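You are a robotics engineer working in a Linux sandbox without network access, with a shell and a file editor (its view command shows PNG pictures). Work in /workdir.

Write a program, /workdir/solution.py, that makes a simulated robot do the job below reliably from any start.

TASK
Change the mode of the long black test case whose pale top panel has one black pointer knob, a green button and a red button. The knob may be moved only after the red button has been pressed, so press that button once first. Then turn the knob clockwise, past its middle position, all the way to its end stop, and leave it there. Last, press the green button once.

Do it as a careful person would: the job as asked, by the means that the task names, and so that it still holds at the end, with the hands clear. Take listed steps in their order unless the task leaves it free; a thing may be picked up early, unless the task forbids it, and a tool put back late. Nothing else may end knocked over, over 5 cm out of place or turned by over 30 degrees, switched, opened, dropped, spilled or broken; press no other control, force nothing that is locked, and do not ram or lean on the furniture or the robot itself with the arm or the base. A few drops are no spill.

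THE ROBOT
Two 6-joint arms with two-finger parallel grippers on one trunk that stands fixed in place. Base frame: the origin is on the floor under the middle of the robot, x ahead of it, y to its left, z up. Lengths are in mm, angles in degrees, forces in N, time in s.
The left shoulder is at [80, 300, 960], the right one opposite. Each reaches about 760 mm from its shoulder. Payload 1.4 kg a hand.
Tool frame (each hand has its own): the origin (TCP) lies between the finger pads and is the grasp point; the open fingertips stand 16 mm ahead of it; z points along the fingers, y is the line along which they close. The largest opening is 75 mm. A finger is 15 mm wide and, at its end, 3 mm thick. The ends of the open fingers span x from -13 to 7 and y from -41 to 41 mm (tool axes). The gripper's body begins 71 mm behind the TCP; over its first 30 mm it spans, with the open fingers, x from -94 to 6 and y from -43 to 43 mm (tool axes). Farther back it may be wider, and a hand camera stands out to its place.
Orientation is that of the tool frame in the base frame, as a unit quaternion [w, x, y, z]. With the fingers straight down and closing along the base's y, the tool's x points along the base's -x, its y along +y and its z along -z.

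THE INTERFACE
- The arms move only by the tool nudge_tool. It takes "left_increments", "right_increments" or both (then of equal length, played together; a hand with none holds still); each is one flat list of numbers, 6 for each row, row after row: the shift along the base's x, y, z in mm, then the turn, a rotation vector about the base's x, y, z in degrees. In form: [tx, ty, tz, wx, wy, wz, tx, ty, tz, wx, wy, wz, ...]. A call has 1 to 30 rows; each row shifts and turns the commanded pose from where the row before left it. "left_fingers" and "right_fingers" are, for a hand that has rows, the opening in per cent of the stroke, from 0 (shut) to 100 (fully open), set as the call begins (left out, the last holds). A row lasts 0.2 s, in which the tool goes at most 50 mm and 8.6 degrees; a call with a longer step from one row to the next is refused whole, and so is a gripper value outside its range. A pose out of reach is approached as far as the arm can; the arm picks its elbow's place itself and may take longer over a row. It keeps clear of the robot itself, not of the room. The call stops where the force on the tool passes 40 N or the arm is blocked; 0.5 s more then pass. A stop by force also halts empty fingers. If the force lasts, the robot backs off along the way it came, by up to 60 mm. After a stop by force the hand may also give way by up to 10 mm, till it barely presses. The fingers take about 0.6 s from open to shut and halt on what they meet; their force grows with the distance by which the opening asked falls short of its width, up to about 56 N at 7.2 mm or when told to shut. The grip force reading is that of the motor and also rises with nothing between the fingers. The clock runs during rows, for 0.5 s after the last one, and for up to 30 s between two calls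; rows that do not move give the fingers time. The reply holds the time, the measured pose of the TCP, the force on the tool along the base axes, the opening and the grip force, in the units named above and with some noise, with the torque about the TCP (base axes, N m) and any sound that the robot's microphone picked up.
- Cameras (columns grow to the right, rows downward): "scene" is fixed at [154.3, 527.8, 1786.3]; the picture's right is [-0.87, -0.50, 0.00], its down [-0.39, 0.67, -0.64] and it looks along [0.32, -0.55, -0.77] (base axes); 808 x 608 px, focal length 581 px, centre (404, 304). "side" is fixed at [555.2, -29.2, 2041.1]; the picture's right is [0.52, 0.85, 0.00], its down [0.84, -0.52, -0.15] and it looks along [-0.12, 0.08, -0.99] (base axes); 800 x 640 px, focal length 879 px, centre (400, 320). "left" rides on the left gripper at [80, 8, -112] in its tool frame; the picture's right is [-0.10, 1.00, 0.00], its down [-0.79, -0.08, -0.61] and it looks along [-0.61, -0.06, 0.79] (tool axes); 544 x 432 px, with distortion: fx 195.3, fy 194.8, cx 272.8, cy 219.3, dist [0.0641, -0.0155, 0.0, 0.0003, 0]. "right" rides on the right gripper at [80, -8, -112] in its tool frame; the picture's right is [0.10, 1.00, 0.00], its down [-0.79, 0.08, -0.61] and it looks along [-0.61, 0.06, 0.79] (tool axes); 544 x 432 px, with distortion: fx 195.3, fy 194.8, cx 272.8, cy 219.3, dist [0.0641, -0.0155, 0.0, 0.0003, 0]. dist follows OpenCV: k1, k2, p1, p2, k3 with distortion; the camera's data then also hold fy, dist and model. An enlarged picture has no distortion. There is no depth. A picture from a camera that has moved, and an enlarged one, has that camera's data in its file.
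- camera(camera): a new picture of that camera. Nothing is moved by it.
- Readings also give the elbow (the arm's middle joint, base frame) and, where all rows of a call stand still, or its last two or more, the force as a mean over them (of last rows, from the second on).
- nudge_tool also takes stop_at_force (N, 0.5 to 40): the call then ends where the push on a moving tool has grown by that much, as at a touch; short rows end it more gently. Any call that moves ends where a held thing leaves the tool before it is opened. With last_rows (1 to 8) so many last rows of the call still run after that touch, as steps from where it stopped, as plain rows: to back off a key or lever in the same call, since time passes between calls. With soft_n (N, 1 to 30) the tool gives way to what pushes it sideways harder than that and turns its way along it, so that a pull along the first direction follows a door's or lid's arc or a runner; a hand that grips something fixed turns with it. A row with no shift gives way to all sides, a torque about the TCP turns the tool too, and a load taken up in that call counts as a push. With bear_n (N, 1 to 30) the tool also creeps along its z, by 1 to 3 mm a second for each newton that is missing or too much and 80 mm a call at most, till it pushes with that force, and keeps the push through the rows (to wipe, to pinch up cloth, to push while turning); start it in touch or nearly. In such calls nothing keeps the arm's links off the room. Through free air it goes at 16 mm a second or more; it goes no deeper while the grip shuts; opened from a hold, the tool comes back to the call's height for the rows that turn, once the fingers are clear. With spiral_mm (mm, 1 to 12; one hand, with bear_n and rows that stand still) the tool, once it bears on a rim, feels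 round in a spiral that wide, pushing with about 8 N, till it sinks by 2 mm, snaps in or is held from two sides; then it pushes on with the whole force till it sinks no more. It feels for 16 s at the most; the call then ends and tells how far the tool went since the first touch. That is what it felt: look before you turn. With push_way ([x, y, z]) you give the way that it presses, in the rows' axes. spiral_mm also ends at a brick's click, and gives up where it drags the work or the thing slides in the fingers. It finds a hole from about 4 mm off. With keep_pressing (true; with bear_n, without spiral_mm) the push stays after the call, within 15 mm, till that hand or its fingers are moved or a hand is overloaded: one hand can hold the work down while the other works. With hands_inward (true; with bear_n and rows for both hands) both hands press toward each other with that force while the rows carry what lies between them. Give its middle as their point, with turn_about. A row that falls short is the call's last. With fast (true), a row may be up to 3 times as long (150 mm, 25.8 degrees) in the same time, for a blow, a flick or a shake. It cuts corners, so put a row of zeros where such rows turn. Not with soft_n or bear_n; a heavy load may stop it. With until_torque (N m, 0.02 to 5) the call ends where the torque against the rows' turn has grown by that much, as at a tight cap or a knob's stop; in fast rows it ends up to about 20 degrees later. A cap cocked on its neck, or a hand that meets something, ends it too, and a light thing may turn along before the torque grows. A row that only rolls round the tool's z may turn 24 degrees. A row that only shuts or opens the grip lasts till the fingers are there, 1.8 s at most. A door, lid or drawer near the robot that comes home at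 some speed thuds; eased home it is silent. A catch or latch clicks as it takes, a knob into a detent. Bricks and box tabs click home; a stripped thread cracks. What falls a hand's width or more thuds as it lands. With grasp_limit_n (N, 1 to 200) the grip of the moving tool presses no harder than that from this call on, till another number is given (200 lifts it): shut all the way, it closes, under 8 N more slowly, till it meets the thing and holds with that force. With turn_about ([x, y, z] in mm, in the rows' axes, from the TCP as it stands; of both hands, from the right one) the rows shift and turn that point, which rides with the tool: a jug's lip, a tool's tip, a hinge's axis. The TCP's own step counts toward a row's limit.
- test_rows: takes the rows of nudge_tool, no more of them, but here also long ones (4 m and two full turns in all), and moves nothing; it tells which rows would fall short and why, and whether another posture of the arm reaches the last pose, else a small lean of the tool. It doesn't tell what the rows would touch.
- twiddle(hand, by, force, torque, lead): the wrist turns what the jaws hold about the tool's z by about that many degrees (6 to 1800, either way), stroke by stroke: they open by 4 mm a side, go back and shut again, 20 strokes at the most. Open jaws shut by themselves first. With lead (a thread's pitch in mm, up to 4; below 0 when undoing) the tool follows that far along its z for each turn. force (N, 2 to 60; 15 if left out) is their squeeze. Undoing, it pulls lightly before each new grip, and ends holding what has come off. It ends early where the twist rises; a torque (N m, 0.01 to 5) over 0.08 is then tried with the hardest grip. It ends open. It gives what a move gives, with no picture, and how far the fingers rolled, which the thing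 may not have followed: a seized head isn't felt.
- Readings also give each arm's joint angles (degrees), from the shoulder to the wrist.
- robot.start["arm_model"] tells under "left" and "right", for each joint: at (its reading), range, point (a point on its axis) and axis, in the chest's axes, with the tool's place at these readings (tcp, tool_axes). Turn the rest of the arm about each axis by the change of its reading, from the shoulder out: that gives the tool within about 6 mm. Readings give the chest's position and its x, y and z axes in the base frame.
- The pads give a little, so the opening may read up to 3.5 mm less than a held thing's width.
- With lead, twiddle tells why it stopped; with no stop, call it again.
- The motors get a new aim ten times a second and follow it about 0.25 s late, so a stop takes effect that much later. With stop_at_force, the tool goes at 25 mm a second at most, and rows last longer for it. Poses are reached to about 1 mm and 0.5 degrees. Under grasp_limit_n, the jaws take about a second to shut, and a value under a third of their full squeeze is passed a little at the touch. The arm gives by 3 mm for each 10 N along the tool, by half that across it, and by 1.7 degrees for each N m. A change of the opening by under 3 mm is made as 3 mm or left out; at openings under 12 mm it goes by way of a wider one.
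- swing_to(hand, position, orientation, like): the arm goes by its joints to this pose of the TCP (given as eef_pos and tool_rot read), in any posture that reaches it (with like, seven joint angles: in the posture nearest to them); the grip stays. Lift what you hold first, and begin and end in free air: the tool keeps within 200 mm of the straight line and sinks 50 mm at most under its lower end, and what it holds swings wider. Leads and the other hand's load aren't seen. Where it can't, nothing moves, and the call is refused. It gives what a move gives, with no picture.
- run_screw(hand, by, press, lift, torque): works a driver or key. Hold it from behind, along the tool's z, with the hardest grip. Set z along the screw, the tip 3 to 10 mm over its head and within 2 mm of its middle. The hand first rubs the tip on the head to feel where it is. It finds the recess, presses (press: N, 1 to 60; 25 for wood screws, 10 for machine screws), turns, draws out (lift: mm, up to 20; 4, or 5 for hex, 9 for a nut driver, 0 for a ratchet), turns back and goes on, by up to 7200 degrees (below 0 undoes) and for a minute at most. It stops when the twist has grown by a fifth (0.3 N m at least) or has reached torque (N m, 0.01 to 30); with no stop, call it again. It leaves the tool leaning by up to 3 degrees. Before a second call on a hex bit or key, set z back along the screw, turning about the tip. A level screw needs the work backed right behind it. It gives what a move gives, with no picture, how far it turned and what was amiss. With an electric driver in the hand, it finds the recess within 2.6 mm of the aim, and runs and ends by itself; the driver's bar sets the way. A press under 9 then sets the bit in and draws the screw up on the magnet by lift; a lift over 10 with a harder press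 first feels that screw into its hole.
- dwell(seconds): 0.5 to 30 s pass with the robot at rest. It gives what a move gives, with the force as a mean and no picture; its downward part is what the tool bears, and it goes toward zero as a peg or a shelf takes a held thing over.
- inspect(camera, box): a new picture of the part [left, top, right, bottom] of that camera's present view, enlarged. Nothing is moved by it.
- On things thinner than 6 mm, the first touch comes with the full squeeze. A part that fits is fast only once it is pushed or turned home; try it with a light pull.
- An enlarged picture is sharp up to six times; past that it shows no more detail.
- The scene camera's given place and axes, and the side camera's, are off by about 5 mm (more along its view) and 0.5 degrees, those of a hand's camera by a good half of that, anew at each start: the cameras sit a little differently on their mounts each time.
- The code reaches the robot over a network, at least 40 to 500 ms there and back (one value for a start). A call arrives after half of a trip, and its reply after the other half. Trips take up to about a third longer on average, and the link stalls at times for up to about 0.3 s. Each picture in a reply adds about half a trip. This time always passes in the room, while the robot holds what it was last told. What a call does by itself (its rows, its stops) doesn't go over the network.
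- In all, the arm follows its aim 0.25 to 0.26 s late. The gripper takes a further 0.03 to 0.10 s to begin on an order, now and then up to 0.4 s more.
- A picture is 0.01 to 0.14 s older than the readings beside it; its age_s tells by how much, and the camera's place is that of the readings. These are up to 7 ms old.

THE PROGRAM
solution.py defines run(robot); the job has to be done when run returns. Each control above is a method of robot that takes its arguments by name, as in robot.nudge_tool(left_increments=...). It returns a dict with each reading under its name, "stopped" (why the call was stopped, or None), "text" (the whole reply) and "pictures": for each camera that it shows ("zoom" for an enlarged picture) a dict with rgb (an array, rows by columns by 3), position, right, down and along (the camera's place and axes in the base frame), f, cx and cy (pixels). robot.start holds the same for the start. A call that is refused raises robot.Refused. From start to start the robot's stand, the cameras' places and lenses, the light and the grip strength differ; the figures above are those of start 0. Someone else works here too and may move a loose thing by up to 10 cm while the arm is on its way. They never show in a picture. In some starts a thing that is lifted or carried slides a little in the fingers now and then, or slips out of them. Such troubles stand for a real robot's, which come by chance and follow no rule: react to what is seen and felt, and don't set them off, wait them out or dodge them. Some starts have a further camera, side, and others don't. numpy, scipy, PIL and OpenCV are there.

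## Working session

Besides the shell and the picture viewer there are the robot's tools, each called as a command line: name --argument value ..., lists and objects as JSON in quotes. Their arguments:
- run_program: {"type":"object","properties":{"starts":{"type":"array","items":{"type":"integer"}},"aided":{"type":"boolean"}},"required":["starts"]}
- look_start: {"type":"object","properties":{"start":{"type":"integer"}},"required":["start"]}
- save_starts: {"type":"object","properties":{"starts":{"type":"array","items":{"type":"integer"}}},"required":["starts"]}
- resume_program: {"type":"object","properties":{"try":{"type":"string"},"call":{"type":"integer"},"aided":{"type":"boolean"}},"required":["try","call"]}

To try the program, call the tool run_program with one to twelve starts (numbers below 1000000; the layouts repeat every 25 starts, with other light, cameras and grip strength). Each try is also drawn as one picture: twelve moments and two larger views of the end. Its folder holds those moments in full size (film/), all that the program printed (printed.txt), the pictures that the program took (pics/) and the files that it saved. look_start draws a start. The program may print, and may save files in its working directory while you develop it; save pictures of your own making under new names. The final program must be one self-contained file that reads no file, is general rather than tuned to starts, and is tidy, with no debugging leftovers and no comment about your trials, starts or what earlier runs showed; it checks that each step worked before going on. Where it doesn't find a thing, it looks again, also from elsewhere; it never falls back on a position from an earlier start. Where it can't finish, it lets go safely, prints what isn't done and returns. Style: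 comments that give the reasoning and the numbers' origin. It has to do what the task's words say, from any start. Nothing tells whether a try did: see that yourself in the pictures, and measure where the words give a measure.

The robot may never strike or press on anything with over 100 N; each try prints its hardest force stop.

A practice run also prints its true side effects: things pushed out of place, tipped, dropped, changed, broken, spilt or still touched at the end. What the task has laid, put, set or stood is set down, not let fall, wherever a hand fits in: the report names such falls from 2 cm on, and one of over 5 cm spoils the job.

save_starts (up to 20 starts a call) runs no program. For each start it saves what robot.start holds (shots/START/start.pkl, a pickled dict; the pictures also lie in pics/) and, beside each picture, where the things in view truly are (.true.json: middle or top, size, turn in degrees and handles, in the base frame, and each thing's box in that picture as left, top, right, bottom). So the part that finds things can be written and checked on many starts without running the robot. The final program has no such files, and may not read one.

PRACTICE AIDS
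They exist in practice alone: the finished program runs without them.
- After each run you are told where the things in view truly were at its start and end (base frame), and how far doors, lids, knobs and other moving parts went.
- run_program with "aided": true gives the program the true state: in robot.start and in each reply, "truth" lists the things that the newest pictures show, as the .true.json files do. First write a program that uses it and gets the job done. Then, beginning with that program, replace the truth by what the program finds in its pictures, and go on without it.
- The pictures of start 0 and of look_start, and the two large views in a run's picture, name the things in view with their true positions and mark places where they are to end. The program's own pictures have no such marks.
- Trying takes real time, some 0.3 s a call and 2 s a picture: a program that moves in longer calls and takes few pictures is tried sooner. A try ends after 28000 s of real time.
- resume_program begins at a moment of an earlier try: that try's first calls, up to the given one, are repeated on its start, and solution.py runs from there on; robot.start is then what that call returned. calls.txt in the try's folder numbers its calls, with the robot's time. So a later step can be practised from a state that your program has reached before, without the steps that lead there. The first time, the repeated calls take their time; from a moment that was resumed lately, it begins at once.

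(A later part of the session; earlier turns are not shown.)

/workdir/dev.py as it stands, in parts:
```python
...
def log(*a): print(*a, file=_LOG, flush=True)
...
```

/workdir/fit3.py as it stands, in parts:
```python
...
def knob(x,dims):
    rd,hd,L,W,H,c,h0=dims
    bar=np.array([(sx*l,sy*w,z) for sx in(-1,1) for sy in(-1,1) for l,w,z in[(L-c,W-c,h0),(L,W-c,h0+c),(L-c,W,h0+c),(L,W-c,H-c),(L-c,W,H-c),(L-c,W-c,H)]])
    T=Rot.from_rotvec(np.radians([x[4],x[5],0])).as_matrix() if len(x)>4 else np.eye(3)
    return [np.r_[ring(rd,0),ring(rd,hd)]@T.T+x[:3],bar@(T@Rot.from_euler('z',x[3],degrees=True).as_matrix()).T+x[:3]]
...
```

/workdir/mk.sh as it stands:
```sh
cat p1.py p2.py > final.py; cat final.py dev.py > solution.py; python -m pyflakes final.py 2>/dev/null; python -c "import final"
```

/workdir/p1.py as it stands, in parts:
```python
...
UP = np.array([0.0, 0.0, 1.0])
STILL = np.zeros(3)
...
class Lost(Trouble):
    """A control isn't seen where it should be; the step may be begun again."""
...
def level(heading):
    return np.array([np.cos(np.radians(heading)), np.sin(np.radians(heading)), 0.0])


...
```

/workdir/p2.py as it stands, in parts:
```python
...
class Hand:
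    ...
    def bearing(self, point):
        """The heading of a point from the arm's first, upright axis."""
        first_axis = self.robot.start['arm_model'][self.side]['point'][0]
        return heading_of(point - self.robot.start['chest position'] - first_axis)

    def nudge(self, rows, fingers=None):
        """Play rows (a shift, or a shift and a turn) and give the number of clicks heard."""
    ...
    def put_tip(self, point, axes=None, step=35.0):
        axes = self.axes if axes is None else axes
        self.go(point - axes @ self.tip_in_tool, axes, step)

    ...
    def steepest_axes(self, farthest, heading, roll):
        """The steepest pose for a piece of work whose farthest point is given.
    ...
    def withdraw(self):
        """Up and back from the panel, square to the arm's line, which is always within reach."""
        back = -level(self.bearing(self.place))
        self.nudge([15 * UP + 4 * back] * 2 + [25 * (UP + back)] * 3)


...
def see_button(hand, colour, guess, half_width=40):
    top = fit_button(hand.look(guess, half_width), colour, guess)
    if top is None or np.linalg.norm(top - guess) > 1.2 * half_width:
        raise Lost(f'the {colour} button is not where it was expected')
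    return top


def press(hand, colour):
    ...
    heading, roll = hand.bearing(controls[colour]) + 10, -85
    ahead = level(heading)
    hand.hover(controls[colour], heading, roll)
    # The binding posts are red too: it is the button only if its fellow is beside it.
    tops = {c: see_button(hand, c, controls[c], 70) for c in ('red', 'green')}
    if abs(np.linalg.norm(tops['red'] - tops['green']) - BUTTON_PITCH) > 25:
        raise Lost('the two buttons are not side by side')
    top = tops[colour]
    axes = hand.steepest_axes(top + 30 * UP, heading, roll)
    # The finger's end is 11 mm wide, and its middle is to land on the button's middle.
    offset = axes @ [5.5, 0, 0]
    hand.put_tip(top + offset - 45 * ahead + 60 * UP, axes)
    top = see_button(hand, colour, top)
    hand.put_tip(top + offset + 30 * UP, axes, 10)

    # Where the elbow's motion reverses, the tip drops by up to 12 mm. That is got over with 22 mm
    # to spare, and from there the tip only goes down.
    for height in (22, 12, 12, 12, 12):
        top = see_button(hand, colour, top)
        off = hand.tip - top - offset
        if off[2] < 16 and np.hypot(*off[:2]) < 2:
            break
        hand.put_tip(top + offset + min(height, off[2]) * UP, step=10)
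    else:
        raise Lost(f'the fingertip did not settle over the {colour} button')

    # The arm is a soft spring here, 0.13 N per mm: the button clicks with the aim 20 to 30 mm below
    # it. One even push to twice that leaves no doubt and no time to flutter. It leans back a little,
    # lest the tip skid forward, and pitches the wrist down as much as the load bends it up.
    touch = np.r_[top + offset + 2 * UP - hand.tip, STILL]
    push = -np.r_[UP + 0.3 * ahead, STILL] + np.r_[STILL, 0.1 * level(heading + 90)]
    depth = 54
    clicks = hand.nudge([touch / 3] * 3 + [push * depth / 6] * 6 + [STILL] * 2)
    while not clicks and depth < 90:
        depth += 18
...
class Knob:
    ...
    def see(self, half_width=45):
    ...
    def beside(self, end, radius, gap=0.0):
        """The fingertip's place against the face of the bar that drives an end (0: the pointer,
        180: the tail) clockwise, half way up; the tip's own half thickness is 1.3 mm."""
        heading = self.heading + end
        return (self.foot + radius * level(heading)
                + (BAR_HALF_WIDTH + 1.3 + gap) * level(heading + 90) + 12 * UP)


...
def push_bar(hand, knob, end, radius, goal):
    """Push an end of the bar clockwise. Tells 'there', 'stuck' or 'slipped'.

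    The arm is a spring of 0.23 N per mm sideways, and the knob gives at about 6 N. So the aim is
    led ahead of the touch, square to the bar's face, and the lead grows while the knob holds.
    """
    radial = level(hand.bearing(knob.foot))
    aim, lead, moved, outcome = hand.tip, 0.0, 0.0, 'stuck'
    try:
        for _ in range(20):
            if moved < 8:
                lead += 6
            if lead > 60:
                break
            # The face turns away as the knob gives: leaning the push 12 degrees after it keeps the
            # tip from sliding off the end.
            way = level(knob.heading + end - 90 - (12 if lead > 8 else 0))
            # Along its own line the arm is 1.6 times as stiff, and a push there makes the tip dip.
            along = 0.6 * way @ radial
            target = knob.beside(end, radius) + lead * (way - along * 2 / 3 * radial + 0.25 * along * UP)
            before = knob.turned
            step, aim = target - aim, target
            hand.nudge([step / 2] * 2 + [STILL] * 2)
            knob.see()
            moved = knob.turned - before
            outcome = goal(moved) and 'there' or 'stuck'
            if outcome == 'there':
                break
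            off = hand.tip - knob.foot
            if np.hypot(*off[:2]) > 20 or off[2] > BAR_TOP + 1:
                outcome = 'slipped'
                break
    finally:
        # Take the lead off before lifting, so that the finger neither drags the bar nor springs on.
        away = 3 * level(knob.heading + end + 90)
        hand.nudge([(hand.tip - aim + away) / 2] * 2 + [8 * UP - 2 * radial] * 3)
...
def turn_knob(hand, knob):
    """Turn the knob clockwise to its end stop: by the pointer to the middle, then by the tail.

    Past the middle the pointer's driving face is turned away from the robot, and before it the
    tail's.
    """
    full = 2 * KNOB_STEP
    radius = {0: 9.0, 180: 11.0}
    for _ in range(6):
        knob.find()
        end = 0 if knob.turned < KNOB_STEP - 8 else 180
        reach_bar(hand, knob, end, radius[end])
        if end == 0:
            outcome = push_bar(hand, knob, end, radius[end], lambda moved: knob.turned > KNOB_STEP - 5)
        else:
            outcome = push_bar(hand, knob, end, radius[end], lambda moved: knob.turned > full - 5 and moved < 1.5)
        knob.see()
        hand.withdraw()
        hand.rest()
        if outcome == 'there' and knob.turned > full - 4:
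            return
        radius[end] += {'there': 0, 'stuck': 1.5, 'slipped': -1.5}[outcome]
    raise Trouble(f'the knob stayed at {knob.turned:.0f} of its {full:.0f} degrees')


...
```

```bash
cd /workdir && cat > lg.sh <<'E'
# lg.sh run start [from] [to]
cat runs/$1_start$2/log.txt | sed -E 's/ +/ /g; s/\[ /[/g; s/array//g; s/np.float64//g' | awk '/^[0-9]+\.[0-9] |^>>|^<<|^!!/{printf "\n"} {printf "%s ",$0}' | cut -c1-215 | sed -n "${3:-1},${4:-999}p"; echo
E
sh lg.sh 012 2
```

```text
1.0 r d [0. 0. 10.] got [1.3 0.9 7.2] F [1.5, -0.1, -0.7] el 90.7  
2.5 r d [13.4 -0.8 37.9] got [19.4 -1. 38.5] F [3.4, -2.3, 3.1] el 90.5  
5.1 r d [50.3 202.9 183.4] got [57.7 204.5 183.8] F [1.1, -2.8, 3.6] el 62.2  
>> shut_and_find_tip 
7.9 r d [0. 0. 0.] got [0.1 0.2 0.4] F [0.1, 1.9, -2.6] el 62.2  
<< tip [6.6 -1.2 16.2] 
9.9 l d [-56.1 0. 10. ] got [-52.5 0.5 9.7] F [1.6, 0.1, 0.3] el 98.9  
11.5 l d [-2.2 -0.6 36.6] got [0.8 -1.4 36.4] F [0.6, 0.4, 2.7] el 101.3  
13.6 l d [52.9 -39.4 184.3] got [61.3 -44.9 185.1] F [-0.7, -1.2, -3.6] el 61.4  
>> shut_and_find_tip 
17.2 l d [0. 0. 0.] got [2.5 0.2 1.5] F [-1.3, 1.4, -3.1] el 60.6  
<< tip [8.2 0.1 17.7] 
>> press red 
>> survey 
<< survey {'red': ([530.1, -81.6, 1098.8]), 'green': ([530.1, -20.8, 1098.8]), 'knob': ([540.4, 118.4, 1088.8]), 'row': (89.91342483042908)} 
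22.7 r d [114.3 106.5 -44.4] got [118.9 104.5 -36.2] F [-0.9, -2.9, -0.9] el 74.7   B#5 red [536.7 -71.1 1105. ] moved [6.6 10.6 6.2] off [-112. -79. 107.8]  B#6 green [535.9 -9.2 1105.4] moved [5.8 11.6 6.5] off [-
>> steepest_axes 34.90547676187735 -85 
<< steepest_axes lean 48 
25.7 r d [75.6 53.7 -46.8] got [77.5 53.5 -46.9] F [-6.4, -3.8, -6.6] el 65.0   B#7 red [533.7 -75.1 1105.2] moved [-3. -4. 0.2] off [-31.4 -21.4 60.6] 
28.3 r d [31.5 21.5 -30.5] got [28.3 21.8 -32.3] F [-3.1, -3.0, -2.4] el 63.7   B#8 red [532.8 -75.9 1105.1] moved [-0.9 -0.9 -0.1] off [-2.2 1.2 28.4] 
30.2 r d [2.2 -1.2 -6.4] got [4.2 1. -3.8] F [1.8, 0.6, 3.4] el 65.1   B#9 red [533. -77. 1105.1] moved [0.3 -1.1 -0.1] off [1.7 3.3 24.7] 
32.2 r d [-1.7 -3.3 -12.7] got [-0.3 -1.8 -18.7] F [5.0, 1.9, 4.2] el 70.7   B#10 red [533.4 -78.3 1105.4] moved [0.4 -1.2 0.3] off [1.1 2.7 5.6] 
34.1 r d [-1.1 -2.7 0. ] got [-0.8 -1.9 -2.2] F [3.6, 3.0, 3.3] el 71.3   B#11 red [534.2 -75.5 1103.8] moved [0.8 2.7 -1.6] off [-0.5 -2. 5.1] 
35.9 r d [0.5 2. 0. ] got [-0.2 0.3 -0.1] F [2.7, 3.2, 2.7] el 71.3   B#12 red [534.4 -74.1 1102.9] moved [0.3 1.4 -0.9] off [-1. -3.1 5.9] 
37.8 r d [1. 3.1 0. ] got [0. 2.1 2. ] F [-6.1, -3.8, -5.5] el 70.9  
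!! press Lost('the fingertip did not settle over the red button') 
39.8 r d [-75. -35.5 105. ] got [-70.8 -33.9 104. ] F [-0.6, -1.0, -3.3] el 49.8  
43.5 r d [-151.6 -144.7 40. ] got [-154.5 -144.5 38.9] F [0.7, 2.0, -2.2] el 58.1  
>> press red 
>> survey 
<< survey {'red': ([530.1, -81.6, 1098.7]), 'green': ([530.1, -20.9, 1098.7]), 'knob': ([540.4, 118.4, 1088.7]), 'row': (89.90768219689573)} 
48.3 r d [111.9 105.1 -49.4] got [109.9 102.3 -39. ] F [1.7, -1.0, 3.9] el 74.9   B#13 red [536.9 -71.3 1105.1] moved [6.8 10.3 6.4] off [-118.8 -79.8 109.7]  B#14 green [536.3 -9.4 1105.3] moved [6.2 11.5 6.6] off 
>> steepest_axes 34.90971469937179 -85 
<< steepest_axes lean 48 
51.6 r d [82.5 54.5 -48.7] got [84.2 54.2 -53.5] F [-6.7, -3.9, -8.0] el 65.3   B#15 red [533.8 -74.6 1105.1] moved [-3.2 -3.3 -0.1] off [-31.5 -22.4 56.1] 
54.3 r d [31.5 22.4 -26.2] got [29.7 21.8 -25.7] F [-2.2, -2.2, -1.8] el 63.2   B#16 red [533. -76. 1105.1] moved [-0.8 -1.5 0. ] off [-1. 0.9 30.4] 
56.1 r d [0.9 -0.9 -8.4] got [3.6 1.7 -5. ] F [5.6, 2.1, 4.5] el 64.8   B#17 red [532.4 -76.1 1105.2] moved [-0.6 -0.1 0.1] off [3.2 2.7 25.3] 
58.1 r d [-3.2 -2.7 -13.3] got [-2. -2.1 -20. ] F [4.7, 3.9, 4.2] el 71.1   B#18 red [532.6 -76.8 1105.7] moved [0.2 -0.7 0.5] off [1. 1.3 4.8] 
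62.0 r d [-14.3 -10.6 -56.8] got [-1.5 -1.8 -7.6] F [2.8, 1.5, 7.1] el 82.4 ['heard: click'] 
64.0 r d [5.1 3.5 84. ] got [-9.5 -5.3 40.4] F [-3.3, -0.9, -4.7] el 66.1  
66.7 r d [-75.2 -35.1 105. ] got [-72.9 -37. 97. ] F [4.1, 1.3, 6.1] el 36.0  
70.5 r d [-138.6 -134. 14.5] got [-142. -131.2 12.7] F [0.0, 2.5, -3.4] el 59.5  
>> turn_knob 
>> survey 
<< survey {'red': ([530.1, -81.6, 1098.7]), 'green': ([530.1, -20.9, 1098.7]), 'knob': ([540.4, 118.4, 1088.7]), 'row': (89.91356262128119)} 
>> reach_bar 0 9.0 
74.8 l d [120.9 -65.9 -54.1] got [116.2 -72.5 -45.9] F [-2.1, 0.8, -1.2] el 72.3   K#19 turned 0.0 true 0.0 u -21.4 n 131.1 z 113.1 [545.1 118.9 1088.9] 
>> steepest_axes -28.721096993006544 -85 
<< steepest_axes lean 48 
77.2 l d [61.9 -41.9 -47.3] got [60.5 -43.1 -51.7] F [-7.0, 0.6, -5.6] el 69.4   K#20 turned 0.2 true 0.0 u -16.7 n 56.8 z 60.3 [543.8 117.2 1090.1] 
79.7 l d [-14. 16.9 -22.7] got [-9.7 15.6 -25.6] F [4.7, -2.0, 3.2] el 81.3   K#21 turned -0.2 true 0.0 u -13.5 n 73.5 z 34.0 [545.6 120.5 1090.8] 
82.0 l d [19.7 -3.6 -5. ] got [14.8 -1.8 -4.6] F [-4.8, 0.2, -3.9] el 79.4   K#22 turned 0.1 true 0.0 u -5.1 n 60.9 z 29.3 [545.1 119.4 1090.9] 
84.4 l d [22. -9.5 -7.1] got [21.1 -8.9 -5.6] F [-7.4, 1.0, -4.7] el 75.5   K#23 turned 0.0 true 0.0 u 3.6 n 40.1 z 23.4 [544.4 116.3 1091.2] 
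86.5 l d [14.3 -9. -6.6] got [14.9 -10.1 -6.1] F [-5.5, 0.9, -3.5] el 72.8   K#24 turned -0.0 true 0.0 u 5.9 n 22.0 z 17.1 [543.7 115.5 1091.3] 
88.6 l d [10.9 -4.4 -5.1] got [10. -3.6 -5.1] F [-4.9, 1.3, -2.7] el 71.1   K#25 turned -0.1 true 0.0 u 9.5 n 12.0 z 11.6 [543.5 115.1 1091.8] 
>> push_bar 0 9.0 
91.2 l d [6.5 -6.4 1.3] got [5.9 -2.1 -1.1] F [-6.5, 2.1, -3.9] el 68.2   K#26 turned 0.5 true 0.6 u 12.3 n 6.5 z 10.5 [543.2 114.2 1091.8] 
93.8 l d [1. -5.8 0.7] got [-0.4 -1.3 -0.8] F [-5.8, 3.1, -3.2] el 67.3   K#27 turned 2.0 true 2.2 u 11.0 n 6.4 z 9.7 [543.2 114. 1091.7] 
96.3 l d [1.9 -4.4 0.7] got [0.4 -0.2 -0.2] F [-8.2, 4.5, -3.1] el 66.3   K#28 turned 4.2 true 4.3 u 11.0 n 6.8 z 9.7 [543.4 113.6 1091.6] 
98.9 l d [1.9 -5. 0.5] got [6.4 -5.7 0.3] F [-5.6, 2.8, -3.9] el 64.7 ['heard: click']  K#29 turned 52.0 true 53.1 u 8.8 n 6.9 z 10.5 [543.3 113.6 1091.1] 
101.6 l d [-4.6 17.5 19. ] got [-1.6 3.6 25.3] F [-4.1, 0.3, -3.4] el 60.4  
<< push_bar there  K#30 turned 51.7 true 52.5 u 7.3 n 7.5 z 36.0 [543.3 116.6 1091. ] 
104.4 l d [-78.7 26.5 105. ] got [-77. 27. 105.5] F [-2.4, -0.8, -2.2] el 29.5  
107.7 l d [-166. 95.7 20.3] got [-162.4 105.1 16.9] F [-0.8, -2.0, 2.6] el 60.0  
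>> survey 
<< survey {'red': ([530.1, -81.6, 1098.4]), 'green': ([530.1, -20.8, 1098.4]), 'knob': ([539.8, 118.4, 1088.4]), 'row': (90.08532190152768)} 
>> reach_bar 180 11.0 
112.2 l d [100.2 -135.4 -55.9] got [100.6 -121.8 -51.9] F [-1.4, 4.5, -4.3] el 66.1   K#31 turned 53.0 true 52.5 u -132.5 n 7.4 z 104.9 [544.1 125.9 1092.5] 
>> steepest_axes -5.740682786467389 85 
<< steepest_axes lean 48 
114.6 l d [77. 12.6 -39.2] got [75.4 11.8 -40.9] F [-4.8, 2.2, -5.7] el 64.2   K#32 turned 52.4 true 52.5 u -56.6 n 20.0 z 64.9 [543.7 126.3 1091.7] 
117.6 l d [45.6 -32. -20.8] got [45.7 -31.8 -20.4] F [-6.7, 4.3, -6.1] el 53.8   K#33 turned 52.8 true 52.5 u -8.6 n -10.1 z 45.9 [541.4 124.5 1090.2] 
119.7 l d [-2.4 -2.1 -13.9] got [1.3 -3.6 -22.3] F [6.0, -3.4, 4.1] el 59.6   K#34 turned 52.6 true 52.5 u -5.9 n -12.5 z 22.6 [539.9 123.3 1091.2] 
121.7 l d [-5.1 0.3 -1.6] got [-4.7 0. 0.9] F [8.3, -4.8, 5.2] el 61.5   K#35 turned 52.5 true 52.5 u -10.5 n -12.2 z 23.5 [539.8 123.1 1091.2] 
123.8 l d [-0.5 0. -11.5] got [-0.8 -0.5 -12.5] F [5.0, -3.0, 3.8] el 66.2   K#36 turned 52.5 true 52.5 u -11.1 n -13.0 z 10.8 [539.5 123.4 1091.4] 
>> push_bar 180 11.0 
126.5 l d [0.9 12. 0.9] got [-1.6 9.1 1.1] F [4.3, -3.9, 3.2] el 68.5   K#37 turned 52.4 true 52.5 u -13.9 n -6.8 z 11.6 [540.8 126.3 1091.7] 
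129.1 l d [3.6 8.7 0.3] got [1.5 0.3 0.2] F [2.4, -5.1, 3.1] el 68.8   K#38 turned 52.2 true 52.5 u -12.8 n -6.8 z 12.0 [541.1 126.7 1091.5] 
131.6 l d [1.9 6.2 -0.3] got [1. 0.3 -0.5] F [0.4, -6.1, 2.7] el 69.6   K#39 turned 52.1 true 52.5 u -12.1 n -7.1 z 11.6 [541.4 127.3 1091.5] 
134.2 l d [1.8 6.4 -0.2] got [0.3 0.4 0.2] F [-0.2, -6.4, 4.3] el 70.1   K#40 turned 51.9 true 52.6 u -12.2 n -7.0 z 12.1 [541.8 127.7 1091.1] 
136.7 l d [1.9 6.1 -0.5] got [-0.2 1.1 -0.3] F [0.9, -6.6, 2.3] el 70.7   K#41 turned 56.4 true 56.8 u -12.0 n -7.2 z 11.7 [542. 128. 1091.2] 
139.3 l d [2.9 6.7 0.4] got [2.3 7.5 -0.2] F [-0.7, -4.9, 3.0] el 70.9 ['heard: click']  K#42 turned 99.2 true 100.0 u -8.9 n -6.5 z 12.3 [542.6 127.2 1090.3] 
141.8 l d [11.2 -4. 2.9] got [0.4 -0.2 -0.7] F [-10.4, -1.3, -3.3] el 67.3   K#43 turned 99.3 true 100.0 u -8.6 n -6.9 z 11.8 [543.1 127.5 1090.2] 
144.6 l d [-28.3 -23.4 20.3] got [-8.2 -0.6 28.3] F [-2.5, 2.4, -3.5] el 63.1  
<< push_bar there  K#44 turned 99.0 true 100.0 u -15.7 n -8.6 z 39.8 [541. 122.9 1090.5] 
147.3 l d [-77.2 30.6 105. ] got [-78.7 32.6 112.5] F [2.7, -0.5, 4.0] el 27.6  
150.9 l d [-131.5 105.8 10.1] got [-134.7 93.7 -2. ] F [-0.5, -1.8, -5.1] el 63.5  
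152.0 l d [-0.7 1.8 7.8] got [0.1 1.6 8.8] F [-1.5, -0.3, -6.9] el 61.1  
>> press green 
>> survey 
<< survey {'red': ([530.1, -81.7, 1104.2]), 'green': ([530. , -21.3, 1104.2]), 'knob': ([539.4, 118.3, 1094.2]), 'row': (90.19169222195829)} 
157.0 r d [120.4 151.3 -43.3] got [120.5 149.9 -35.8] F [-0.5, -1.3, -2.2] el 67.7   B#45 red [536.6 -71.6 1105.1] moved [6.5 10.2 1. ] off [-108.9 -29.7 112.2]  B#46 green [535.9 -9.8 1105.5] moved [5.8 11.6 1.3] o
>> steepest_axes 40.6523910361694 -85 
<< steepest_axes lean 48 
160.2 r d [74.6 62.6 -50.9] got [73.3 61.3 -53. ] F [-7.2, -6.4, -8.1] el 56.4   B#47 green [533.2 -14.2 1105.6] moved [-2.6 -4.5 0.1] off [-32.3 -25.8 58.7] 
163.1 r d [32.3 25.9 -28.6] got [30.7 24.9 -28.9] F [-5.8, -4.2, -6.4] el 52.0   B#48 green [532.1 -15.5 1105.6] moved [-1.1 -1.2 0. ] off [-0.5 0.4 29.7] 
164.9 r d [0.5 -0.4 -7.7] got [3.8 2.6 -9.6] F [4.5, 1.7, 3.6] el 54.5   B#49 green [532. -15.7 1106. ] moved [-0.1 -0.3 0.4] off [3.4 3.2 19.7] 
166.7 r d [-3.4 -3.3 -7.7] got [-2.3 -1.8 -13.5] F [9.7, 6.0, 6.9] el 59.6   B#50 green [531.7 -16. 1106.3] moved [-0.3 -0.3 0.4] off [1.4 1.7 5.9] 
168.6 r d [-1.4 -1.8 0. ] got [-2.3 -1.8 1.6] F [4.3, 2.3, 2.7] el 60.4   B#51 green [532.5 -17. 1106.2] moved [0.7 -1. -0.1] off [-1.7 0.9 7.7] 
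172.4 r d [-10.6 -11.5 -59.7] got [1.4 -2.1 -10.4] F [-0.1, 2.2, 4.1] el 73.0 ['heard: click'] 
174.4 r d [4.7 4. 84. ] got [-8. -7.7 44.9] F [-9.1, -5.0, -7.7] el 53.4  
177.1 r d [-71.6 -42. 105. ] got [-60.7 -35.1 87.8] F [-0.6, -1.1, 0.4] el 15.9 ['right hand out of reach, approached as far as the arm can: r'] 
181.1 r d [-153. -191.6 18.9] got [-152.7 -193.7 14.2] F [0.8, 2.4, -2.7] el 60.4  
```

```bash
cd /workdir && sh lg.sh 012 1 28 105
```

```text
>> turn_knob 
>> survey 
<< survey {'red': ([533.8, -28.9, 1095.4]), 'green': ([533.7, 31.8, 1095.4]), 'knob': ([545.1, 171. , 1085.4]), 'row': (89.63885833502064)} 
>> reach_bar 0 9.0 
36.8 l d [114.3 -31.6 -55. ] got [113. -32.8 -52.3] F [3.3, -0.3, 4.1] el 76.9   K#11 turned 0.0 true 0.0 u -40.9 n 124.7 z 90.0 [552.6 175.9 1107.7] 
>> steepest_axes -22.878229940801177 -85 
<< steepest_axes lean 48 
38.3 l d [66.7 -28.5 -23.8] got [64.7 -26.4 -25.3] F [-5.9, -0.2, -5.9] el 66.3   K#12 turned -0.3 true 0.0 u -17.8 n 59.0 z 68.1 [551.3 171.5 1104.3] 
40.0 l d [-13.4 10. -30.5] got [-10.5 7.7 -34.2] F [3.8, 0.5, 3.7] el 78.6   K#13 turned -0.4 true 0.0 u -20.9 n 69.0 z 32.9 [550.6 175.8 1105.3] 
41.4 l d [19. 0.6 -3.9] got [14.9 1.6 -3.2] F [-1.3, 0.6, 0.5] el 76.4   K#14 turned -0.5 true 0.0 u -10.4 n 58.6 z 30.2 [550.9 175.3 1104.7] 
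42.9 l d [22.6 -6.3 -8. ] got [21.9 -4.9 -6.2] F [-4.3, 0.2, -4.2] el 73.3   K#15 turned -0.3 true 0.0 u 2.4 n 39.1 z 25.1 [549.6 172. 1103.6] 
44.1 l d [13.8 -8.6 -8.4] got [13.6 -8.9 -8.3] F [-4.3, 0.4, -3.8] el 72.1   K#16 turned -0.3 true 0.0 u 4.6 n 22.8 z 17.2 [548.8 171.1 1103.3] 
45.5 l d [12.3 -3.9 -5.2] got [11.9 -3.1 -5.4] F [-4.6, 1.0, -2.1] el 70.4   K#17 turned -0.3 true 0.0 u 10.0 n 11.2 z 12.3 [548.3 170.8 1102.7] 
>> push_bar 0 9.0 
47.2 l d [5.6 -6.6 0.5] got [3.9 -2.1 0.1] F [-5.8, 2.0, -2.2] el 68.1   K#18 turned -0.1 true 0.1 u 11.4 n 7.5 z 12.4 [548.3 169.9 1102.7] 
48.9 l d [1.4 -5.9 0.6] got [0.4 -1.1 -1.1] F [-5.1, 2.5, -1.2] el 67.5   K#19 turned 0.4 true 0.7 u 11.1 n 7.0 z 11.5 [548.4 169.4 1102.6] 
50.6 l d [2.1 -4.7 0.6] got [-1.1 -1.4 -2.5] F [-8.6, 3.8, -2.8] el 66.5   K#20 turned 0.5 true 0.8 u 9.4 n 7.1 z 9.2 [548.4 169.3 1102.4] 
52.3 l d [1.9 -4.2 0.5] got [-0.1 -0.5 -2.1] F [-8.6, 4.7, -3.2] el 66.0   K#21 turned 0.8 true 1.0 u 9.0 n 7.1 z 7.2 [548.5 169. 1102.2] 
54.0 l d [2. -4.5 0.6] got [-0. -0.8 -1. ] F [-9.0, 5.9, 0.0] el 64.7   K#22 turned 0.8 true 1.1 u 8.4 n 6.8 z 6.3 [548.6 168.9 1102.3] 
55.7 l d [2. -4.2 0.7] got [0.1 -0.5 -0.1] F [-10.1, 6.3, -2.2] el 63.3   K#23 turned 1.1 true 1.3 u 8.3 n 7.0 z 6.5 [548.8 168.4 1102. ] 
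57.5 l d [2.1 -4.8 0.4] got [0.4 -0.2 -0. ] F [-10.6, 7.9, -1.8] el 62.5   K#24 turned 2.2 true 2.5 u 8.5 n 7.2 z 6.3 [549. 167.9 1102.1] 
59.2 l d [1.8 -5.3 0.8] got [0.1 -0.5 -0.1] F [-11.0, 8.2, -1.7] el 61.1   K#25 turned 2.3 true 2.6 u 8.2 n 7.2 z 6.5 [549.4 167.6 1101.8] 
60.8 l d [2.1 -4.5 0.3] got [0.1 -0.5 -0.1] F [-11.2, 9.4, -1.3] el 59.7   K#26 turned 2.6 true 2.9 u 8.0 n 7.3 z 6.4 [549.5 167.3 1101.8] 
62.5 l d [1.9 -4.8 0.7] got [10.6 -6. 1.7] F [-8.1, 7.5, -1.0] el 58.0 ['heard: click']  K#27 turned 64.1 true 63.9 u 9.8 n 7.4 z 8.6 [548.7 166.8 1101.3] 
64.4 l d [-14. 40.6 12.9] got [1. 3.8 23.5] F [-2.8, -0.9, -3.2] el 59.8  
<< push_bar there  K#28 turned 64.1 true 65.1 u 11.1 n 7.0 z 31.4 [548.4 171.3 1101.9] 
66.3 l d [-80.7 19.3 105. ] got [-75.7 17.6 120.9] F [-2.9, -1.3, -4.6] el 23.4  
69.3 l d [-169.5 58.6 -1.4] got [-176.7 61.5 -16.4] F [-0.3, 0.0, 5.3] el 66.1  
>> survey 
<< survey {'red': ([533.9, -29.2, 1096.2]), 'green': ([533.9, 31.5, 1096.2]), 'knob': ([543.1, 170.8, 1086.2]), 'row': (90.22856330611744)} 
>> reach_bar 180 11.0 
73.4 l d [109.9 -91.3 -40.5] got [111. -83.5 -39.2] F [0.7, 0.3, 1.6] el 69.3   K#29 turned 65.1 true 65.1 u -124.1 n -18.7 z 98.7 [544.5 162.4 1099.9] 
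>> steepest_axes 0.046249573786200315 85 
<< steepest_axes lean 48 
74.9 l d [68.3 6.1 -32.6] got [66.4 5. -36.6] F [-3.7, 2.5, -4.3] el 63.4   K#30 turned 64.5 true 65.1 u -58.4 n -0.8 z 63.4 [542.9 165. 1098.6] 
77.2 l d [43.8 -20.9 -19.4] got [43.8 -21. -19.2] F [-3.5, 1.8, -3.4] el 55.4   K#31 turned 64.7 true 65.1 u -8.7 n -10.5 z 47.6 [540.3 164. 1095.2] 
78.5 l d [-2.6 -1.1 -15.6] got [2.5 -2.8 -21.9] F [5.8, -3.9, 4.0] el 62.0   K#32 turned 64.7 true 65.1 u -3.8 n -12.7 z 25.1 [538.5 164.4 1095.9] 
79.5 l d [-6.9 2.1 -4.1] got [-7.2 2.1 -2.3] F [7.4, -4.1, 5.3] el 65.9   K#33 turned 65.0 true 65.1 u -11.0 n -11.4 z 22.0 [538.1 163.6 1096.6] 
80.8 l d [-0.2 -0.8 -10. ] got [-0.6 -0.4 -10.5] F [5.7, -3.0, 3.2] el 69.4   K#34 turned 65.0 true 65.1 u -10.9 n -12.1 z 11.4 [537.5 163.9 1096.7] 
>> push_bar 180 11.0 
82.5 l d [2.5 11.1 0.5] got [1.9 8.6 0.9] F [3.9, -2.2, 3.1] el 70.5   K#35 turned 64.8 true 65.1 u -11.3 n -6.4 z 11.7 [538.6 166.9 1097.4] 
84.2 l d [3.9 8.3 1. ] got [2.4 0.1 -1.4] F [1.9, -4.1, 1.5] el 70.6   K#36 turned 64.8 true 65.0 u -9.0 n -6.3 z 10.2 [538.7 167.5 1097.4] 
85.9 l d [2.2 6.1 0.2] got [1.8 0. 0.1] F [2.6, -4.6, 1.9] el 70.8   K#37 turned 64.6 true 65.0 u -7.2 n -6.4 z 10.4 [538.8 168. 1097.2] 
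87.5 l d [2.2 6. -0. ] got [1.9 0.3 -0.4] F [2.2, -5.9, 3.4] el 70.9   K#38 turned 64.3 true 65.0 u -5.5 n -6.0 z 9.6 [538.8 168.4 1097.6] 
89.2 l d [2.1 6. 0.5] got [0.3 0.4 0. ] F [1.7, -6.1, 4.2] el 71.2   K#39 turned 64.2 true 64.9 u -5.2 n -6.2 z 9.7 [538.9 169. 1097.6] 
91.1 l d [2.2 6.2 0.1] got [0.5 0.2 -0. ] F [0.6, -6.7, 2.2] el 71.4   K#40 turned 64.2 true 64.9 u -5.1 n -6.4 z 9.5 [539.3 169.4 1097.7] 
93.0 l d [2.5 5.9 0.2] got [1.1 0.3 -0.4] F [-0.2, -8.9, 3.4] el 71.5   K#41 turned 63.8 true 64.9 u -4.2 n -6.4 z 9.5 [539.5 169.9 1097.4] 
94.7 l d [2.2 6.1 -0.2] got [1.6 0.1 -0.3] F [-0.3, -8.8, 3.4] el 71.6   K#42 turned 63.7 true 64.7 u -2.6 n -6.6 z 9.0 [539.6 170.6 1097.5] 
96.6 l d [2.1 6.3 0.2] got [0.9 0.4 -0.2] F [-1.0, -9.5, 4.1] el 71.7   K#43 turned 64.1 true 65.5 u -1.6 n -6.5 z 8.7 [539.6 171.1 1097.7] 
98.3 l d [2.3 6. 0.3] got [0.3 0.3 -0.3] F [-1.8, -11.6, 2.9] el 71.9   K#44 turned 66.3 true 67.5 u -1.3 n -6.6 z 8.4 [539.8 171.4 1097.6] 
100.2 l d [-18. -58.5 19.2] got [-7.3 -1.6 30.6] F [-5.0, 3.5, -4.2] el 61.9  
<< push_bar stuck  K#45 turned 67.5 true 67.5 u -10.2 n -1.2 z 40.4 [539.8 162.2 1096.2] 
102.3 l d [-79.5 24. 105. ] got [-69.6 20.8 101.9] F [2.9, -1.5, 3.0] el 28.8 ['left hand out of reach, approached as far as the arm can: ro'] 
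105.2 l d [-144.8 76.4 11.6] got [-151.7 70.2 9.2] F [-0.7, -2.3, -4.1] el 59.9  
>> survey 
<< survey {'red': ([533.9, -29. , 1095.9]), 'green': ([533.9, 31.5, 1095.9]), 'knob': ([543. , 171.1, 1085.9]), 'row': (90.2452635864676)} 
>> reach_bar 180 12.5 
108.5 l d [109.1 -92.7 -50.6] got [108.4 -83.2 -48.7] F [0.2, 0.3, 2.4] el 69.1   K#46 turned 67.6 true 67.5 u -125.4 n -24.4 z 98.8 [544.2 162. 1100.3] 
>> steepest_axes 0.06786587750946715 85 
<< steepest_axes lean 48 
110.1 l d [70.5 5.7 -32.8] got [69.9 5. -33.1] F [-5.3, 3.1, -7.5] el 63.2   K#47 turned 67.1 true 67.5 u -57.7 n -3.1 z 67.9 [543.3 164.8 1098.1] 
112.5 l d [41.6 -20.1 -23.7] got [39.8 -19.4 -25.7] F [-1.4, 0.8, -0.8] el 57.9   K#48 turned 67.3 true 67.5 u -11.3 n -10.7 z 45.0 [540.2 164.4 1095.4] 
113.7 l d [-1.6 -1.2 -13. ] got [2.5 -1.9 -21.8] F [1.2, -1.5, -0.1] el 62.9   K#49 turned 67.3 true 67.5 u -6.7 n -12.2 z 22.3 [538.7 165.2 1096.2] 
114.8 l d [-5.5 1.5 -1.3] got [-6. 1.6 2.7] F [3.6, -3.9, 3.3] el 65.3   K#50 turned 67.3 true 67.5 u -13.3 n -11.1 z 25.0 [538.7 164. 1096.3] 
116.1 l d [0.5 -1.3 -13. ] got [1. -1.3 -13.9] F [7.3, -4.5, 4.8] el 69.6   K#51 turned 67.4 true 67.5 u -11.1 n -12.4 z 10.9 [538. 164.5 1096.6] 
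>> push_bar 180 12.5 
117.8 l d [1.7 11.7 1.1] got [1.3 8.9 1. ] F [3.5, -3.3, 3.0] el 70.8   K#52 turned 67.5 true 67.5 u -11.4 n -6.2 z 10.8 [537.9 167.3 1097.7] 
119.5 l d [2.9 8. 1.5] got [1.3 0.2 -0.9] F [2.5, -4.6, 1.7] el 71.1   K#53 turned 67.1 true 67.5 u -10.8 n -6.4 z 9.8 [538.6 167.9 1097.7] 
121.2 l d [3. 6. 0.2] got [1.9 -0.2 -1. ] F [2.0, -6.1, 3.0] el 71.2   K#54 turned 67.0 true 67.4 u -8.8 n -6.5 z 9.2 [538.6 168.3 1097.4] 
122.9 l d [2.3 5.9 -0.1] got [1.5 0.1 -0.3] F [1.3, -5.8, 2.6] el 71.2   K#55 turned 66.6 true 67.4 u -7.6 n -6.6 z 8.5 [539. 168.9 1097.8] 
124.6 l d [2.6 6. 0.5] got [0.8 0.4 -0.5] F [1.6, -6.6, 4.0] el 71.4   K#56 turned 66.8 true 67.4 u -6.7 n -6.8 z 8.1 [539.1 169.5 1097.8] 
126.3 l d [2.3 6.2 0.2] got [0.6 0.5 0. ] F [-0.2, -7.3, 3.1] el 71.7   K#57 turned 66.5 true 67.4 u -6.3 n -6.2 z 8.2 [539.2 169.7 1097.7] 
128.0 l d [2.2 5.7 0.1] got [1.3 -0. -0.5] F [-0.3, -8.5, 2.0] el 71.7   K#58 turned 66.5 true 67.4 u -5.2 n -6.7 z 7.7 [539.5 170.4 1097.6] 
129.7 l d [2.5 6.2 0.1] got [1.1 0.3 -0.3] F [-2.3, -8.2, 1.2] el 71.7   K#59 turned 66.6 true 67.3 u -3.9 n -6.6 z 7.4 [539.3 170.9 1097.6] 
131.4 l d [2.1 6. 0.2] got [0.7 0.2 0. ] F [-3.2, -9.1, 1.6] el 71.8   K#60 turned 66.2 true 67.3 u -3.7 n -6.6 z 7.4 [539.7 171.2 1097.7] 
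133.1 l d [2.5 5.8 0.2] got [0.6 0.7 -0.1] F [-5.3, -10.5, 1.3] el 71.7   K#61 turned 66.3 true 67.4 u -3.5 n -6.4 z 7.0 [540. 171.8 1098. ] 
135.0 l d [-19.5 -57.7 17.8] got [-8. -1.9 30.9] F [-4.2, 3.5, -3.6] el 62.7  
<< push_bar stuck  K#62 turned 67.5 true 67.4 u -12.8 n -1.7 z 39.4 [540. 162.8 1096.5] 
```

```bash
cd /workdir && python - <<'E'
s=open('p2.py').read()
old=s[s.index("    hand.put_tip(top + offset + 30 * UP, axes, 10)"):s.index("    # The arm is a soft spring here")]
new='''    hand.put_tip(top + offset + 32 * UP, axes, 10)

    # As the elbow reverses to go down, the tip drops by up to 12 mm more than it is told. That is
    # got over with room to spare, and from there the tip only goes down.
    for height in (20, 13, 13, 13, 13):
        # From lower than this the finger hides too much of the cap, and the last view stands.
        if (hand.tip - top)[2] > 10:
            top = see_button(hand, colour, top)
        off = hand.tip - top - offset
        if off[2] < 17 and np.hypot(*off[:2]) < 2.5:
            break
        hand.put_tip(top + offset + min(height, off[2] - 1) * UP, step=10)
    else:
        raise Lost(f'the fingertip did not settle over the {colour} button')

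'''
s=s.replace(old,new).replace("steepest_axes(top + 30 * UP,","steepest_axes(top + 32 * UP,")
old=s[s.index("    radial = level(hand.bearing(knob.foot))"):s.index("            outcome = goal(moved)")]
new='''    radial = level(hand.bearing(knob.foot))
    aim, trim, lead, moved, outcome = hand.tip, np.zeros(3), 0.0, 0.0, 'stuck'
    try:
        for _ in range(20):
            if moved < 8:
                lead += 6
            if lead > 60:
                break
            # Along its own line the arm gives less than half as much, and there its tip dips.
            way = level(knob.heading + end - 90)
            give = way + (way @ radial) * (0.3 * UP - 0.55 * radial)
            target = knob.beside(end, radius) + lead * give + trim
            before = knob.turned
            step, aim = target - aim, target
            hand.nudge([step / 2] * 2 + [STILL] * 2)
            knob.see()
            moved = knob.turned - before
            # The face is slippery: where the tip creeps along it, the aim is trimmed against that.
            if moved < 8:
                creep = hand.tip - knob.beside(end, radius)
                trim -= 0.6 * (creep - (creep @ way) * way)
'''
s=s.replace(old,new)
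s=s.replace("self.nudge([15 * UP + 4 * back] * 2 + [25 * (UP + back)] * 3)","self.nudge([8 * UP + 4 * back] * 2 + [15 * UP + 25 * back] * 3)")
s=s.replace("radius = {0: 9.0, 180: 11.0}","radius = {0: 10.0, 180: 11.5}")
open('p2.py','w').write(s)
E
sh mk.sh
cat > lg2.sh <<'E'
for d in runs/$1_start*; do echo "== $d"; cat $d/printed.txt | cut -c1-200; python - $d <<'P'
import sys,re
L=open(sys.argv[1]+'/log.txt').read().split('\n'); out=''; mode=None
for i,l in enumerate(L):
    if l.startswith('>> press'): out+='\n '+l[3:]; mode='b'
    if l.startswith('>> push_bar'): out+='\n '+l[3:]+':'; mode='k'
    if l.startswith('>> reach_bar') or l.startswith('>> turn'): mode=None
    if l.startswith('<< push_bar'): out+=' -> '+l[12:]; mode=None
    if l.startswith('<< steepest') and mode=='b': out+=' '+l[17:]
    if l.startswith('!!'): out+=' '+l
    if 'out of reach' in l: out+=' OOR'
    if 'heard' in l:
        out+=' <'+re.search(r"heard: ([^']*)",l).group(1)+'>'
        if mode=='b': out+=' '+re.sub(r' +',' ',l[l.index('d ['):l.index(" ['")])
    if 'B#' in l and mode=='b': out+=' '+re.sub(r' +',' ',l[l.index('off')+4:]).replace('[ ','[') if abs(float(l[l.index('off')+5:].split()[0]))<20 else ''
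    if 'K#' in l and mode=='k':
        m=re.search(r'turned (\S+) true (\S+) +u (\S+) n (\S+) z (\S+)',l); out+=' %.0f(%.0f,%.0f)'%(float(m[1]),abs(float(m[3])),float(m[5]))
print(out[1:])
P
done
E
```

```text
(no output)
```

run_program --starts '[0,1,3,4,16,23]' --aided true

```text
start 0: the program ran to its end; ended at 230 s after 252 calls; force stops 0; side effects: none; picture: runs/013_start0/film.png
truly, at the start (base frame, mm): loop injection set stop button middle [580.0, -80.0, 1097.0], slid to -0.0 (shut 0.0, open 3.0); loop injection set mode dial middle [590.0, 120.0, 1101.0], turned to 0.0 degrees (shut 0.0, open 100.0); loop injection set start button middle [580.0, -20.0, 1097.0], slid to -0.0 (shut 0.0, open 3.0); data card stand middle [400.0, -350.0, 944.0], turned -90.0 degrees; mica test capacitor middle [430.0, -650.0, 901.0], turned -90.0 degrees; mica test capacitor middle [500.0, -650.0, 901.0], turned -90.0 degrees; far console wide bay left door middle [369.0, 279.0, 470.0], turned to 0.0 degrees (shut 0.0, open 105.0)
truly, at the end (base frame, mm): loop injection set stop button middle [580.0, -80.0, 1097.0], slid to -0.0 (shut 0.0, open 3.0); loop injection set mode dial middle [590.0, 120.0, 1101.0], turned to 66.7 degrees (shut 0.0, open 100.0); loop injection set start button middle [580.0, -20.0, 1097.0], slid to -0.0 (shut 0.0, open 3.0); data card stand middle [400.0, -350.0, 944.0], turned -90.0 degrees
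truly, parts that move: loop injection set stop button slides from 0 (shut) to 3 (open) mm: -0 at the start, -0 to 3 on the way, -0 at the end; loop injection set mode dial turns from 0 (shut) to 100 (open) degrees: 0 at the start, 0 to 66.7 on the way, 66.7 at the end; loop injection set start button slides from 0 (shut) to 3 (open) mm: -0 at the start, -0 to -0 on the way, -0 at the end; far console wide bay left door turns from 0 (shut) to 105 (open) degrees: 0 at the start, 0 to 0 on the way, 0 at the end; loop injection set power switch turns from 0 (shut) to 50 (open) degrees: -0 at the start, -0 to -0 on the way, -0 at the end
Stopped, as the knob stayed at 66 of its 100 degrees. Not done: turn the knob to its end stop, press the green button.

start 1: the program ran to its end; ended at 125 s after 118 calls; force stops 0; side effects: none; picture: runs/013_start1/film.png
truly, at the start (base frame, mm): loop injection set stop button middle [530.0, -30.0, 1097.0], slid to -0.0 (shut 0.0, open 3.0); loop injection set mode dial middle [540.0, 170.0, 1101.0], turned to 0.0 degrees (shut 0.0, open 100.0); loop injection set start button middle [530.0, 30.0, 1097.0], slid to -0.0 (shut 0.0, open 3.0); data card stand middle [350.0, -300.0, 944.0], turned -90.0 degrees; mica test capacitor middle [380.0, -600.0, 901.0], turned -90.0 degrees; mica test capacitor middle [450.0, -600.0, 901.0], turned -90.0 degrees; flight case lid middle [600.0, -550.0, 1110.0], turned -180.0 degrees
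truly, at the end (base frame, mm): loop injection set stop button middle [530.0, -30.0, 1097.0], slid to -0.0 (shut 0.0, open 3.0); loop injection set mode dial middle [540.0, 170.0, 1101.0], turned to 100.0 degrees (shut 0.0, open 100.0); loop injection set start button middle [530.0, 30.0, 1097.0], slid to -0.0 (shut 0.0, open 3.0); data card stand middle [350.0, -300.0, 944.0], turned -90.0 degrees; flight case lid middle [600.0, -550.0, 1110.0], turned -180.0 degrees
truly, parts that move: loop injection set stop button slides from 0 (shut) to 3 (open) mm: -0 at the start, -0 to 3 on the way, -0 at the end; loop injection set mode dial turns from 0 (shut) to 100 (open) degrees: 0 at the start, 0 to 100 on the way, 100 at the end; loop injection set start button slides from 0 (shut) to 3 (open) mm: -0 at the start, -0 to 3 on the way, -0 at the end; loop injection set power switch turns from 0 (shut) to 50 (open) degrees: -0 at the start, -0 to -0 on the way, -0 at the end

start 3: the program ran to its end; ended at 252 s after 252 calls; force stops 0; side effects: none; picture: runs/013_start3/film.png
truly, at the start (base frame, mm): loop injection set stop button middle [580.0, -80.0, 1097.0], slid to -0.0 (shut 0.0, open 3.0); loop injection set mode dial middle [590.0, 120.0, 1101.0], turned to 0.0 degrees (shut 0.0, open 100.0); loop injection set start button middle [580.0, -20.0, 1097.0], slid to -0.0 (shut 0.0, open 3.0); data card stand middle [400.0, -350.0, 944.0], turned -90.0 degrees; mica test capacitor middle [430.0, -650.0, 901.0], turned -90.0 degrees; mica test capacitor middle [500.0, -650.0, 901.0], turned -90.0 degrees; far console wide bay left door middle [369.0, 279.0, 470.0], turned to 0.0 degrees (shut 0.0, open 105.0)
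truly, at the end (base frame, mm): loop injection set stop button middle [580.0, -80.0, 1097.0], slid to -0.0 (shut 0.0, open 3.0); loop injection set mode dial middle [590.0, 120.0, 1101.0], turned to 52.0 degrees (shut 0.0, open 100.0); loop injection set start button middle [580.0, -20.0, 1097.0], slid to -0.0 (shut 0.0, open 3.0); data card stand middle [400.0, -350.0, 944.0], turned -90.0 degrees
truly, parts that move: loop injection set stop button slides from 0 (shut) to 3 (open) mm: -0 at the start, -0 to 3 on the way, -0 at the end; loop injection set mode dial turns from 0 (shut) to 100 (open) degrees: 0 at the start, 0 to 52.9 on the way, 52 at the end; loop injection set start button slides from 0 (shut) to 3 (open) mm: -0 at the start, -0 to -0 on the way, -0 at the end; far console wide bay left door turns from 0 (shut) to 105 (open) degrees: 0 at the start, 0 to 0 on the way, 0 at the end; loop injection set power switch turns from 0 (shut) to 50 (open) degrees: -0 at the start, -0 to -0 on the way, -0 at the end
Stopped, as the knob stayed at 51 of its 100 degrees. Not done: turn the knob to its end stop, press the green button.

start 4: the program ran to its end; ended at 144 s after 127 calls; force stops 0; side effects: none; picture: runs/013_start4/film.png
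truly, at the start (base frame, mm): loop injection set stop button middle [530.0, -30.0, 1097.0], slid to -0.0 (shut 0.0, open 3.0); loop injection set mode dial middle [540.0, 170.0, 1101.0], turned to 0.0 degrees (shut 0.0, open 100.0); loop injection set start button middle [530.0, 30.0, 1097.0], slid to -0.0 (shut 0.0, open 3.0); data card stand middle [350.0, -300.0, 944.0], turned -90.0 degrees; mica test capacitor middle [380.0, -600.0, 901.0], turned -90.0 degrees; mica test capacitor middle [450.0, -600.0, 901.0], turned -90.0 degrees; flight case lid middle [600.0, -550.0, 1110.0], turned -180.0 degrees
truly, at the end (base frame, mm): loop injection set stop button middle [530.0, -30.0, 1097.0], slid to -0.0 (shut 0.0, open 3.0); loop injection set mode dial middle [540.0, 170.0, 1101.0], turned to 100.0 degrees (shut 0.0, open 100.0); loop injection set start button middle [530.0, 30.0, 1097.0], slid to -0.0 (shut 0.0, open 3.0); data card stand middle [350.0, -300.0, 944.0], turned -90.0 degrees; flight case lid middle [600.0, -550.0, 1110.0], turned -180.0 degrees
truly, parts that move: loop injection set stop button slides from 0 (shut) to 3 (open) mm: -0 at the start, -0 to 3 on the way, -0 at the end; loop injection set mode dial turns from 0 (shut) to 100 (open) degrees: 0 at the start, 0 to 100 on the way, 100 at the end; loop injection set start button slides from 0 (shut) to 3 (open) mm: -0 at the start, -0 to 3 on the way, -0 at the end; loop injection set power switch turns from 0 (shut) to 50 (open) degrees: -0 at the start, -0 to -0 on the way, -0 at the end

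start 16: the program ran to its end; ended at 130 s after 111 calls; force stops 0; side effects: none; picture: runs/013_start16/film.png
truly, at the start (base frame, mm): loop injection set stop button middle [530.0, -30.0, 1097.0], slid to -0.0 (shut 0.0, open 3.0); loop injection set mode dial middle [540.0, 170.0, 1101.0], turned to 0.0 degrees (shut 0.0, open 100.0); loop injection set start button middle [530.0, 30.0, 1097.0], slid to -0.0 (shut 0.0, open 3.0); data card stand middle [350.0, -300.0, 944.0], turned -90.0 degrees; mica test capacitor middle [380.0, -600.0, 901.0], turned -90.0 degrees; mica test capacitor middle [450.0, -600.0, 901.0], turned -90.0 degrees; flight case lid middle [600.0, -550.0, 1110.0], turned -180.0 degrees
truly, at the end (base frame, mm): loop injection set stop button middle [530.0, -30.0, 1097.0], slid to -0.0 (shut 0.0, open 3.0); loop injection set mode dial middle [540.0, 170.0, 1101.0], turned to 100.0 degrees (shut 0.0, open 100.0); loop injection set start button middle [530.0, 30.0, 1097.0], slid to -0.0 (shut 0.0, open 3.0); data card stand middle [350.0, -300.0, 944.0], turned -90.0 degrees; flight case lid middle [600.0, -550.0, 1110.0], turned -180.0 degrees; loop injection set power switch middle [715.0, -310.0, 1104.0], turned to -0.0 degrees (shut 0.0, open 50.0)
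truly, parts that move: loop injection set stop button slides from 0 (shut) to 3 (open) mm: -0 at the start, -0 to 3 on the way, -0 at the end; loop injection set mode dial turns from 0 (shut) to 100 (open) degrees: 0 at the start, 0 to 100 on the way, 100 at the end; loop injection set start button slides from 0 (shut) to 3 (open) mm: -0 at the start, -0 to 3 on the way, -0 at the end; loop injection set power switch turns from 0 (shut) to 50 (open) degrees: -0 at the start, -0 to -0 on the way, -0 at the end

start 23: the program ran to its end; ended at 278 s after 275 calls; force stops 0; side effects: none; picture: runs/013_start23/film.png
truly, at the start (base frame, mm): loop injection set stop button middle [530.0, -80.0, 1097.0], slid to -0.0 (shut 0.0, open 3.0); loop injection set mode dial middle [540.0, 120.0, 1101.0], turned to 0.0 degrees (shut 0.0, open 100.0); loop injection set start button middle [530.0, -20.0, 1097.0], slid to -0.0 (shut 0.0, open 3.0); data card stand middle [350.0, -350.0, 944.0], turned -90.0 degrees; mica test capacitor middle [380.0, -650.0, 901.0], turned -90.0 degrees; mica test capacitor middle [450.0, -650.0, 901.0], turned -90.0 degrees; flight case lid middle [600.0, -600.0, 1110.0], turned -180.0 degrees
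truly, at the end (base frame, mm): loop injection set stop button middle [530.0, -80.0, 1097.0], slid to -0.0 (shut 0.0, open 3.0); loop injection set mode dial middle [540.0, 120.0, 1101.0], turned to 100.0 degrees (shut 0.0, open 100.0); loop injection set start button middle [530.0, -20.0, 1097.0], slid to -0.0 (shut 0.0, open 3.0); data card stand middle [350.0, -350.0, 944.0], turned -90.0 degrees; loop injection set middle [620.0, -80.0, 1007.0], turned -90.0 degrees; loop injection set power switch middle [715.0, -360.0, 1104.0], turned to -0.0 degrees (shut 0.0, open 50.0)
truly, parts that move: loop injection set stop button slides from 0 (shut) to 3 (open) mm: -0 at the start, -0 to 3 on the way, -0 at the end; loop injection set mode dial turns from 0 (shut) to 100 (open) degrees: 0 at the start, 0 to 100 on the way, 100 at the end; loop injection set start button slides from 0 (shut) to 3 (open) mm: -0 at the start, -0 to 3 on the way, -0 at the end; loop injection set power switch turns from 0 (shut) to 50 (open) degrees: -0 at the start, -0 to -0 on the way, -0 at the end
```

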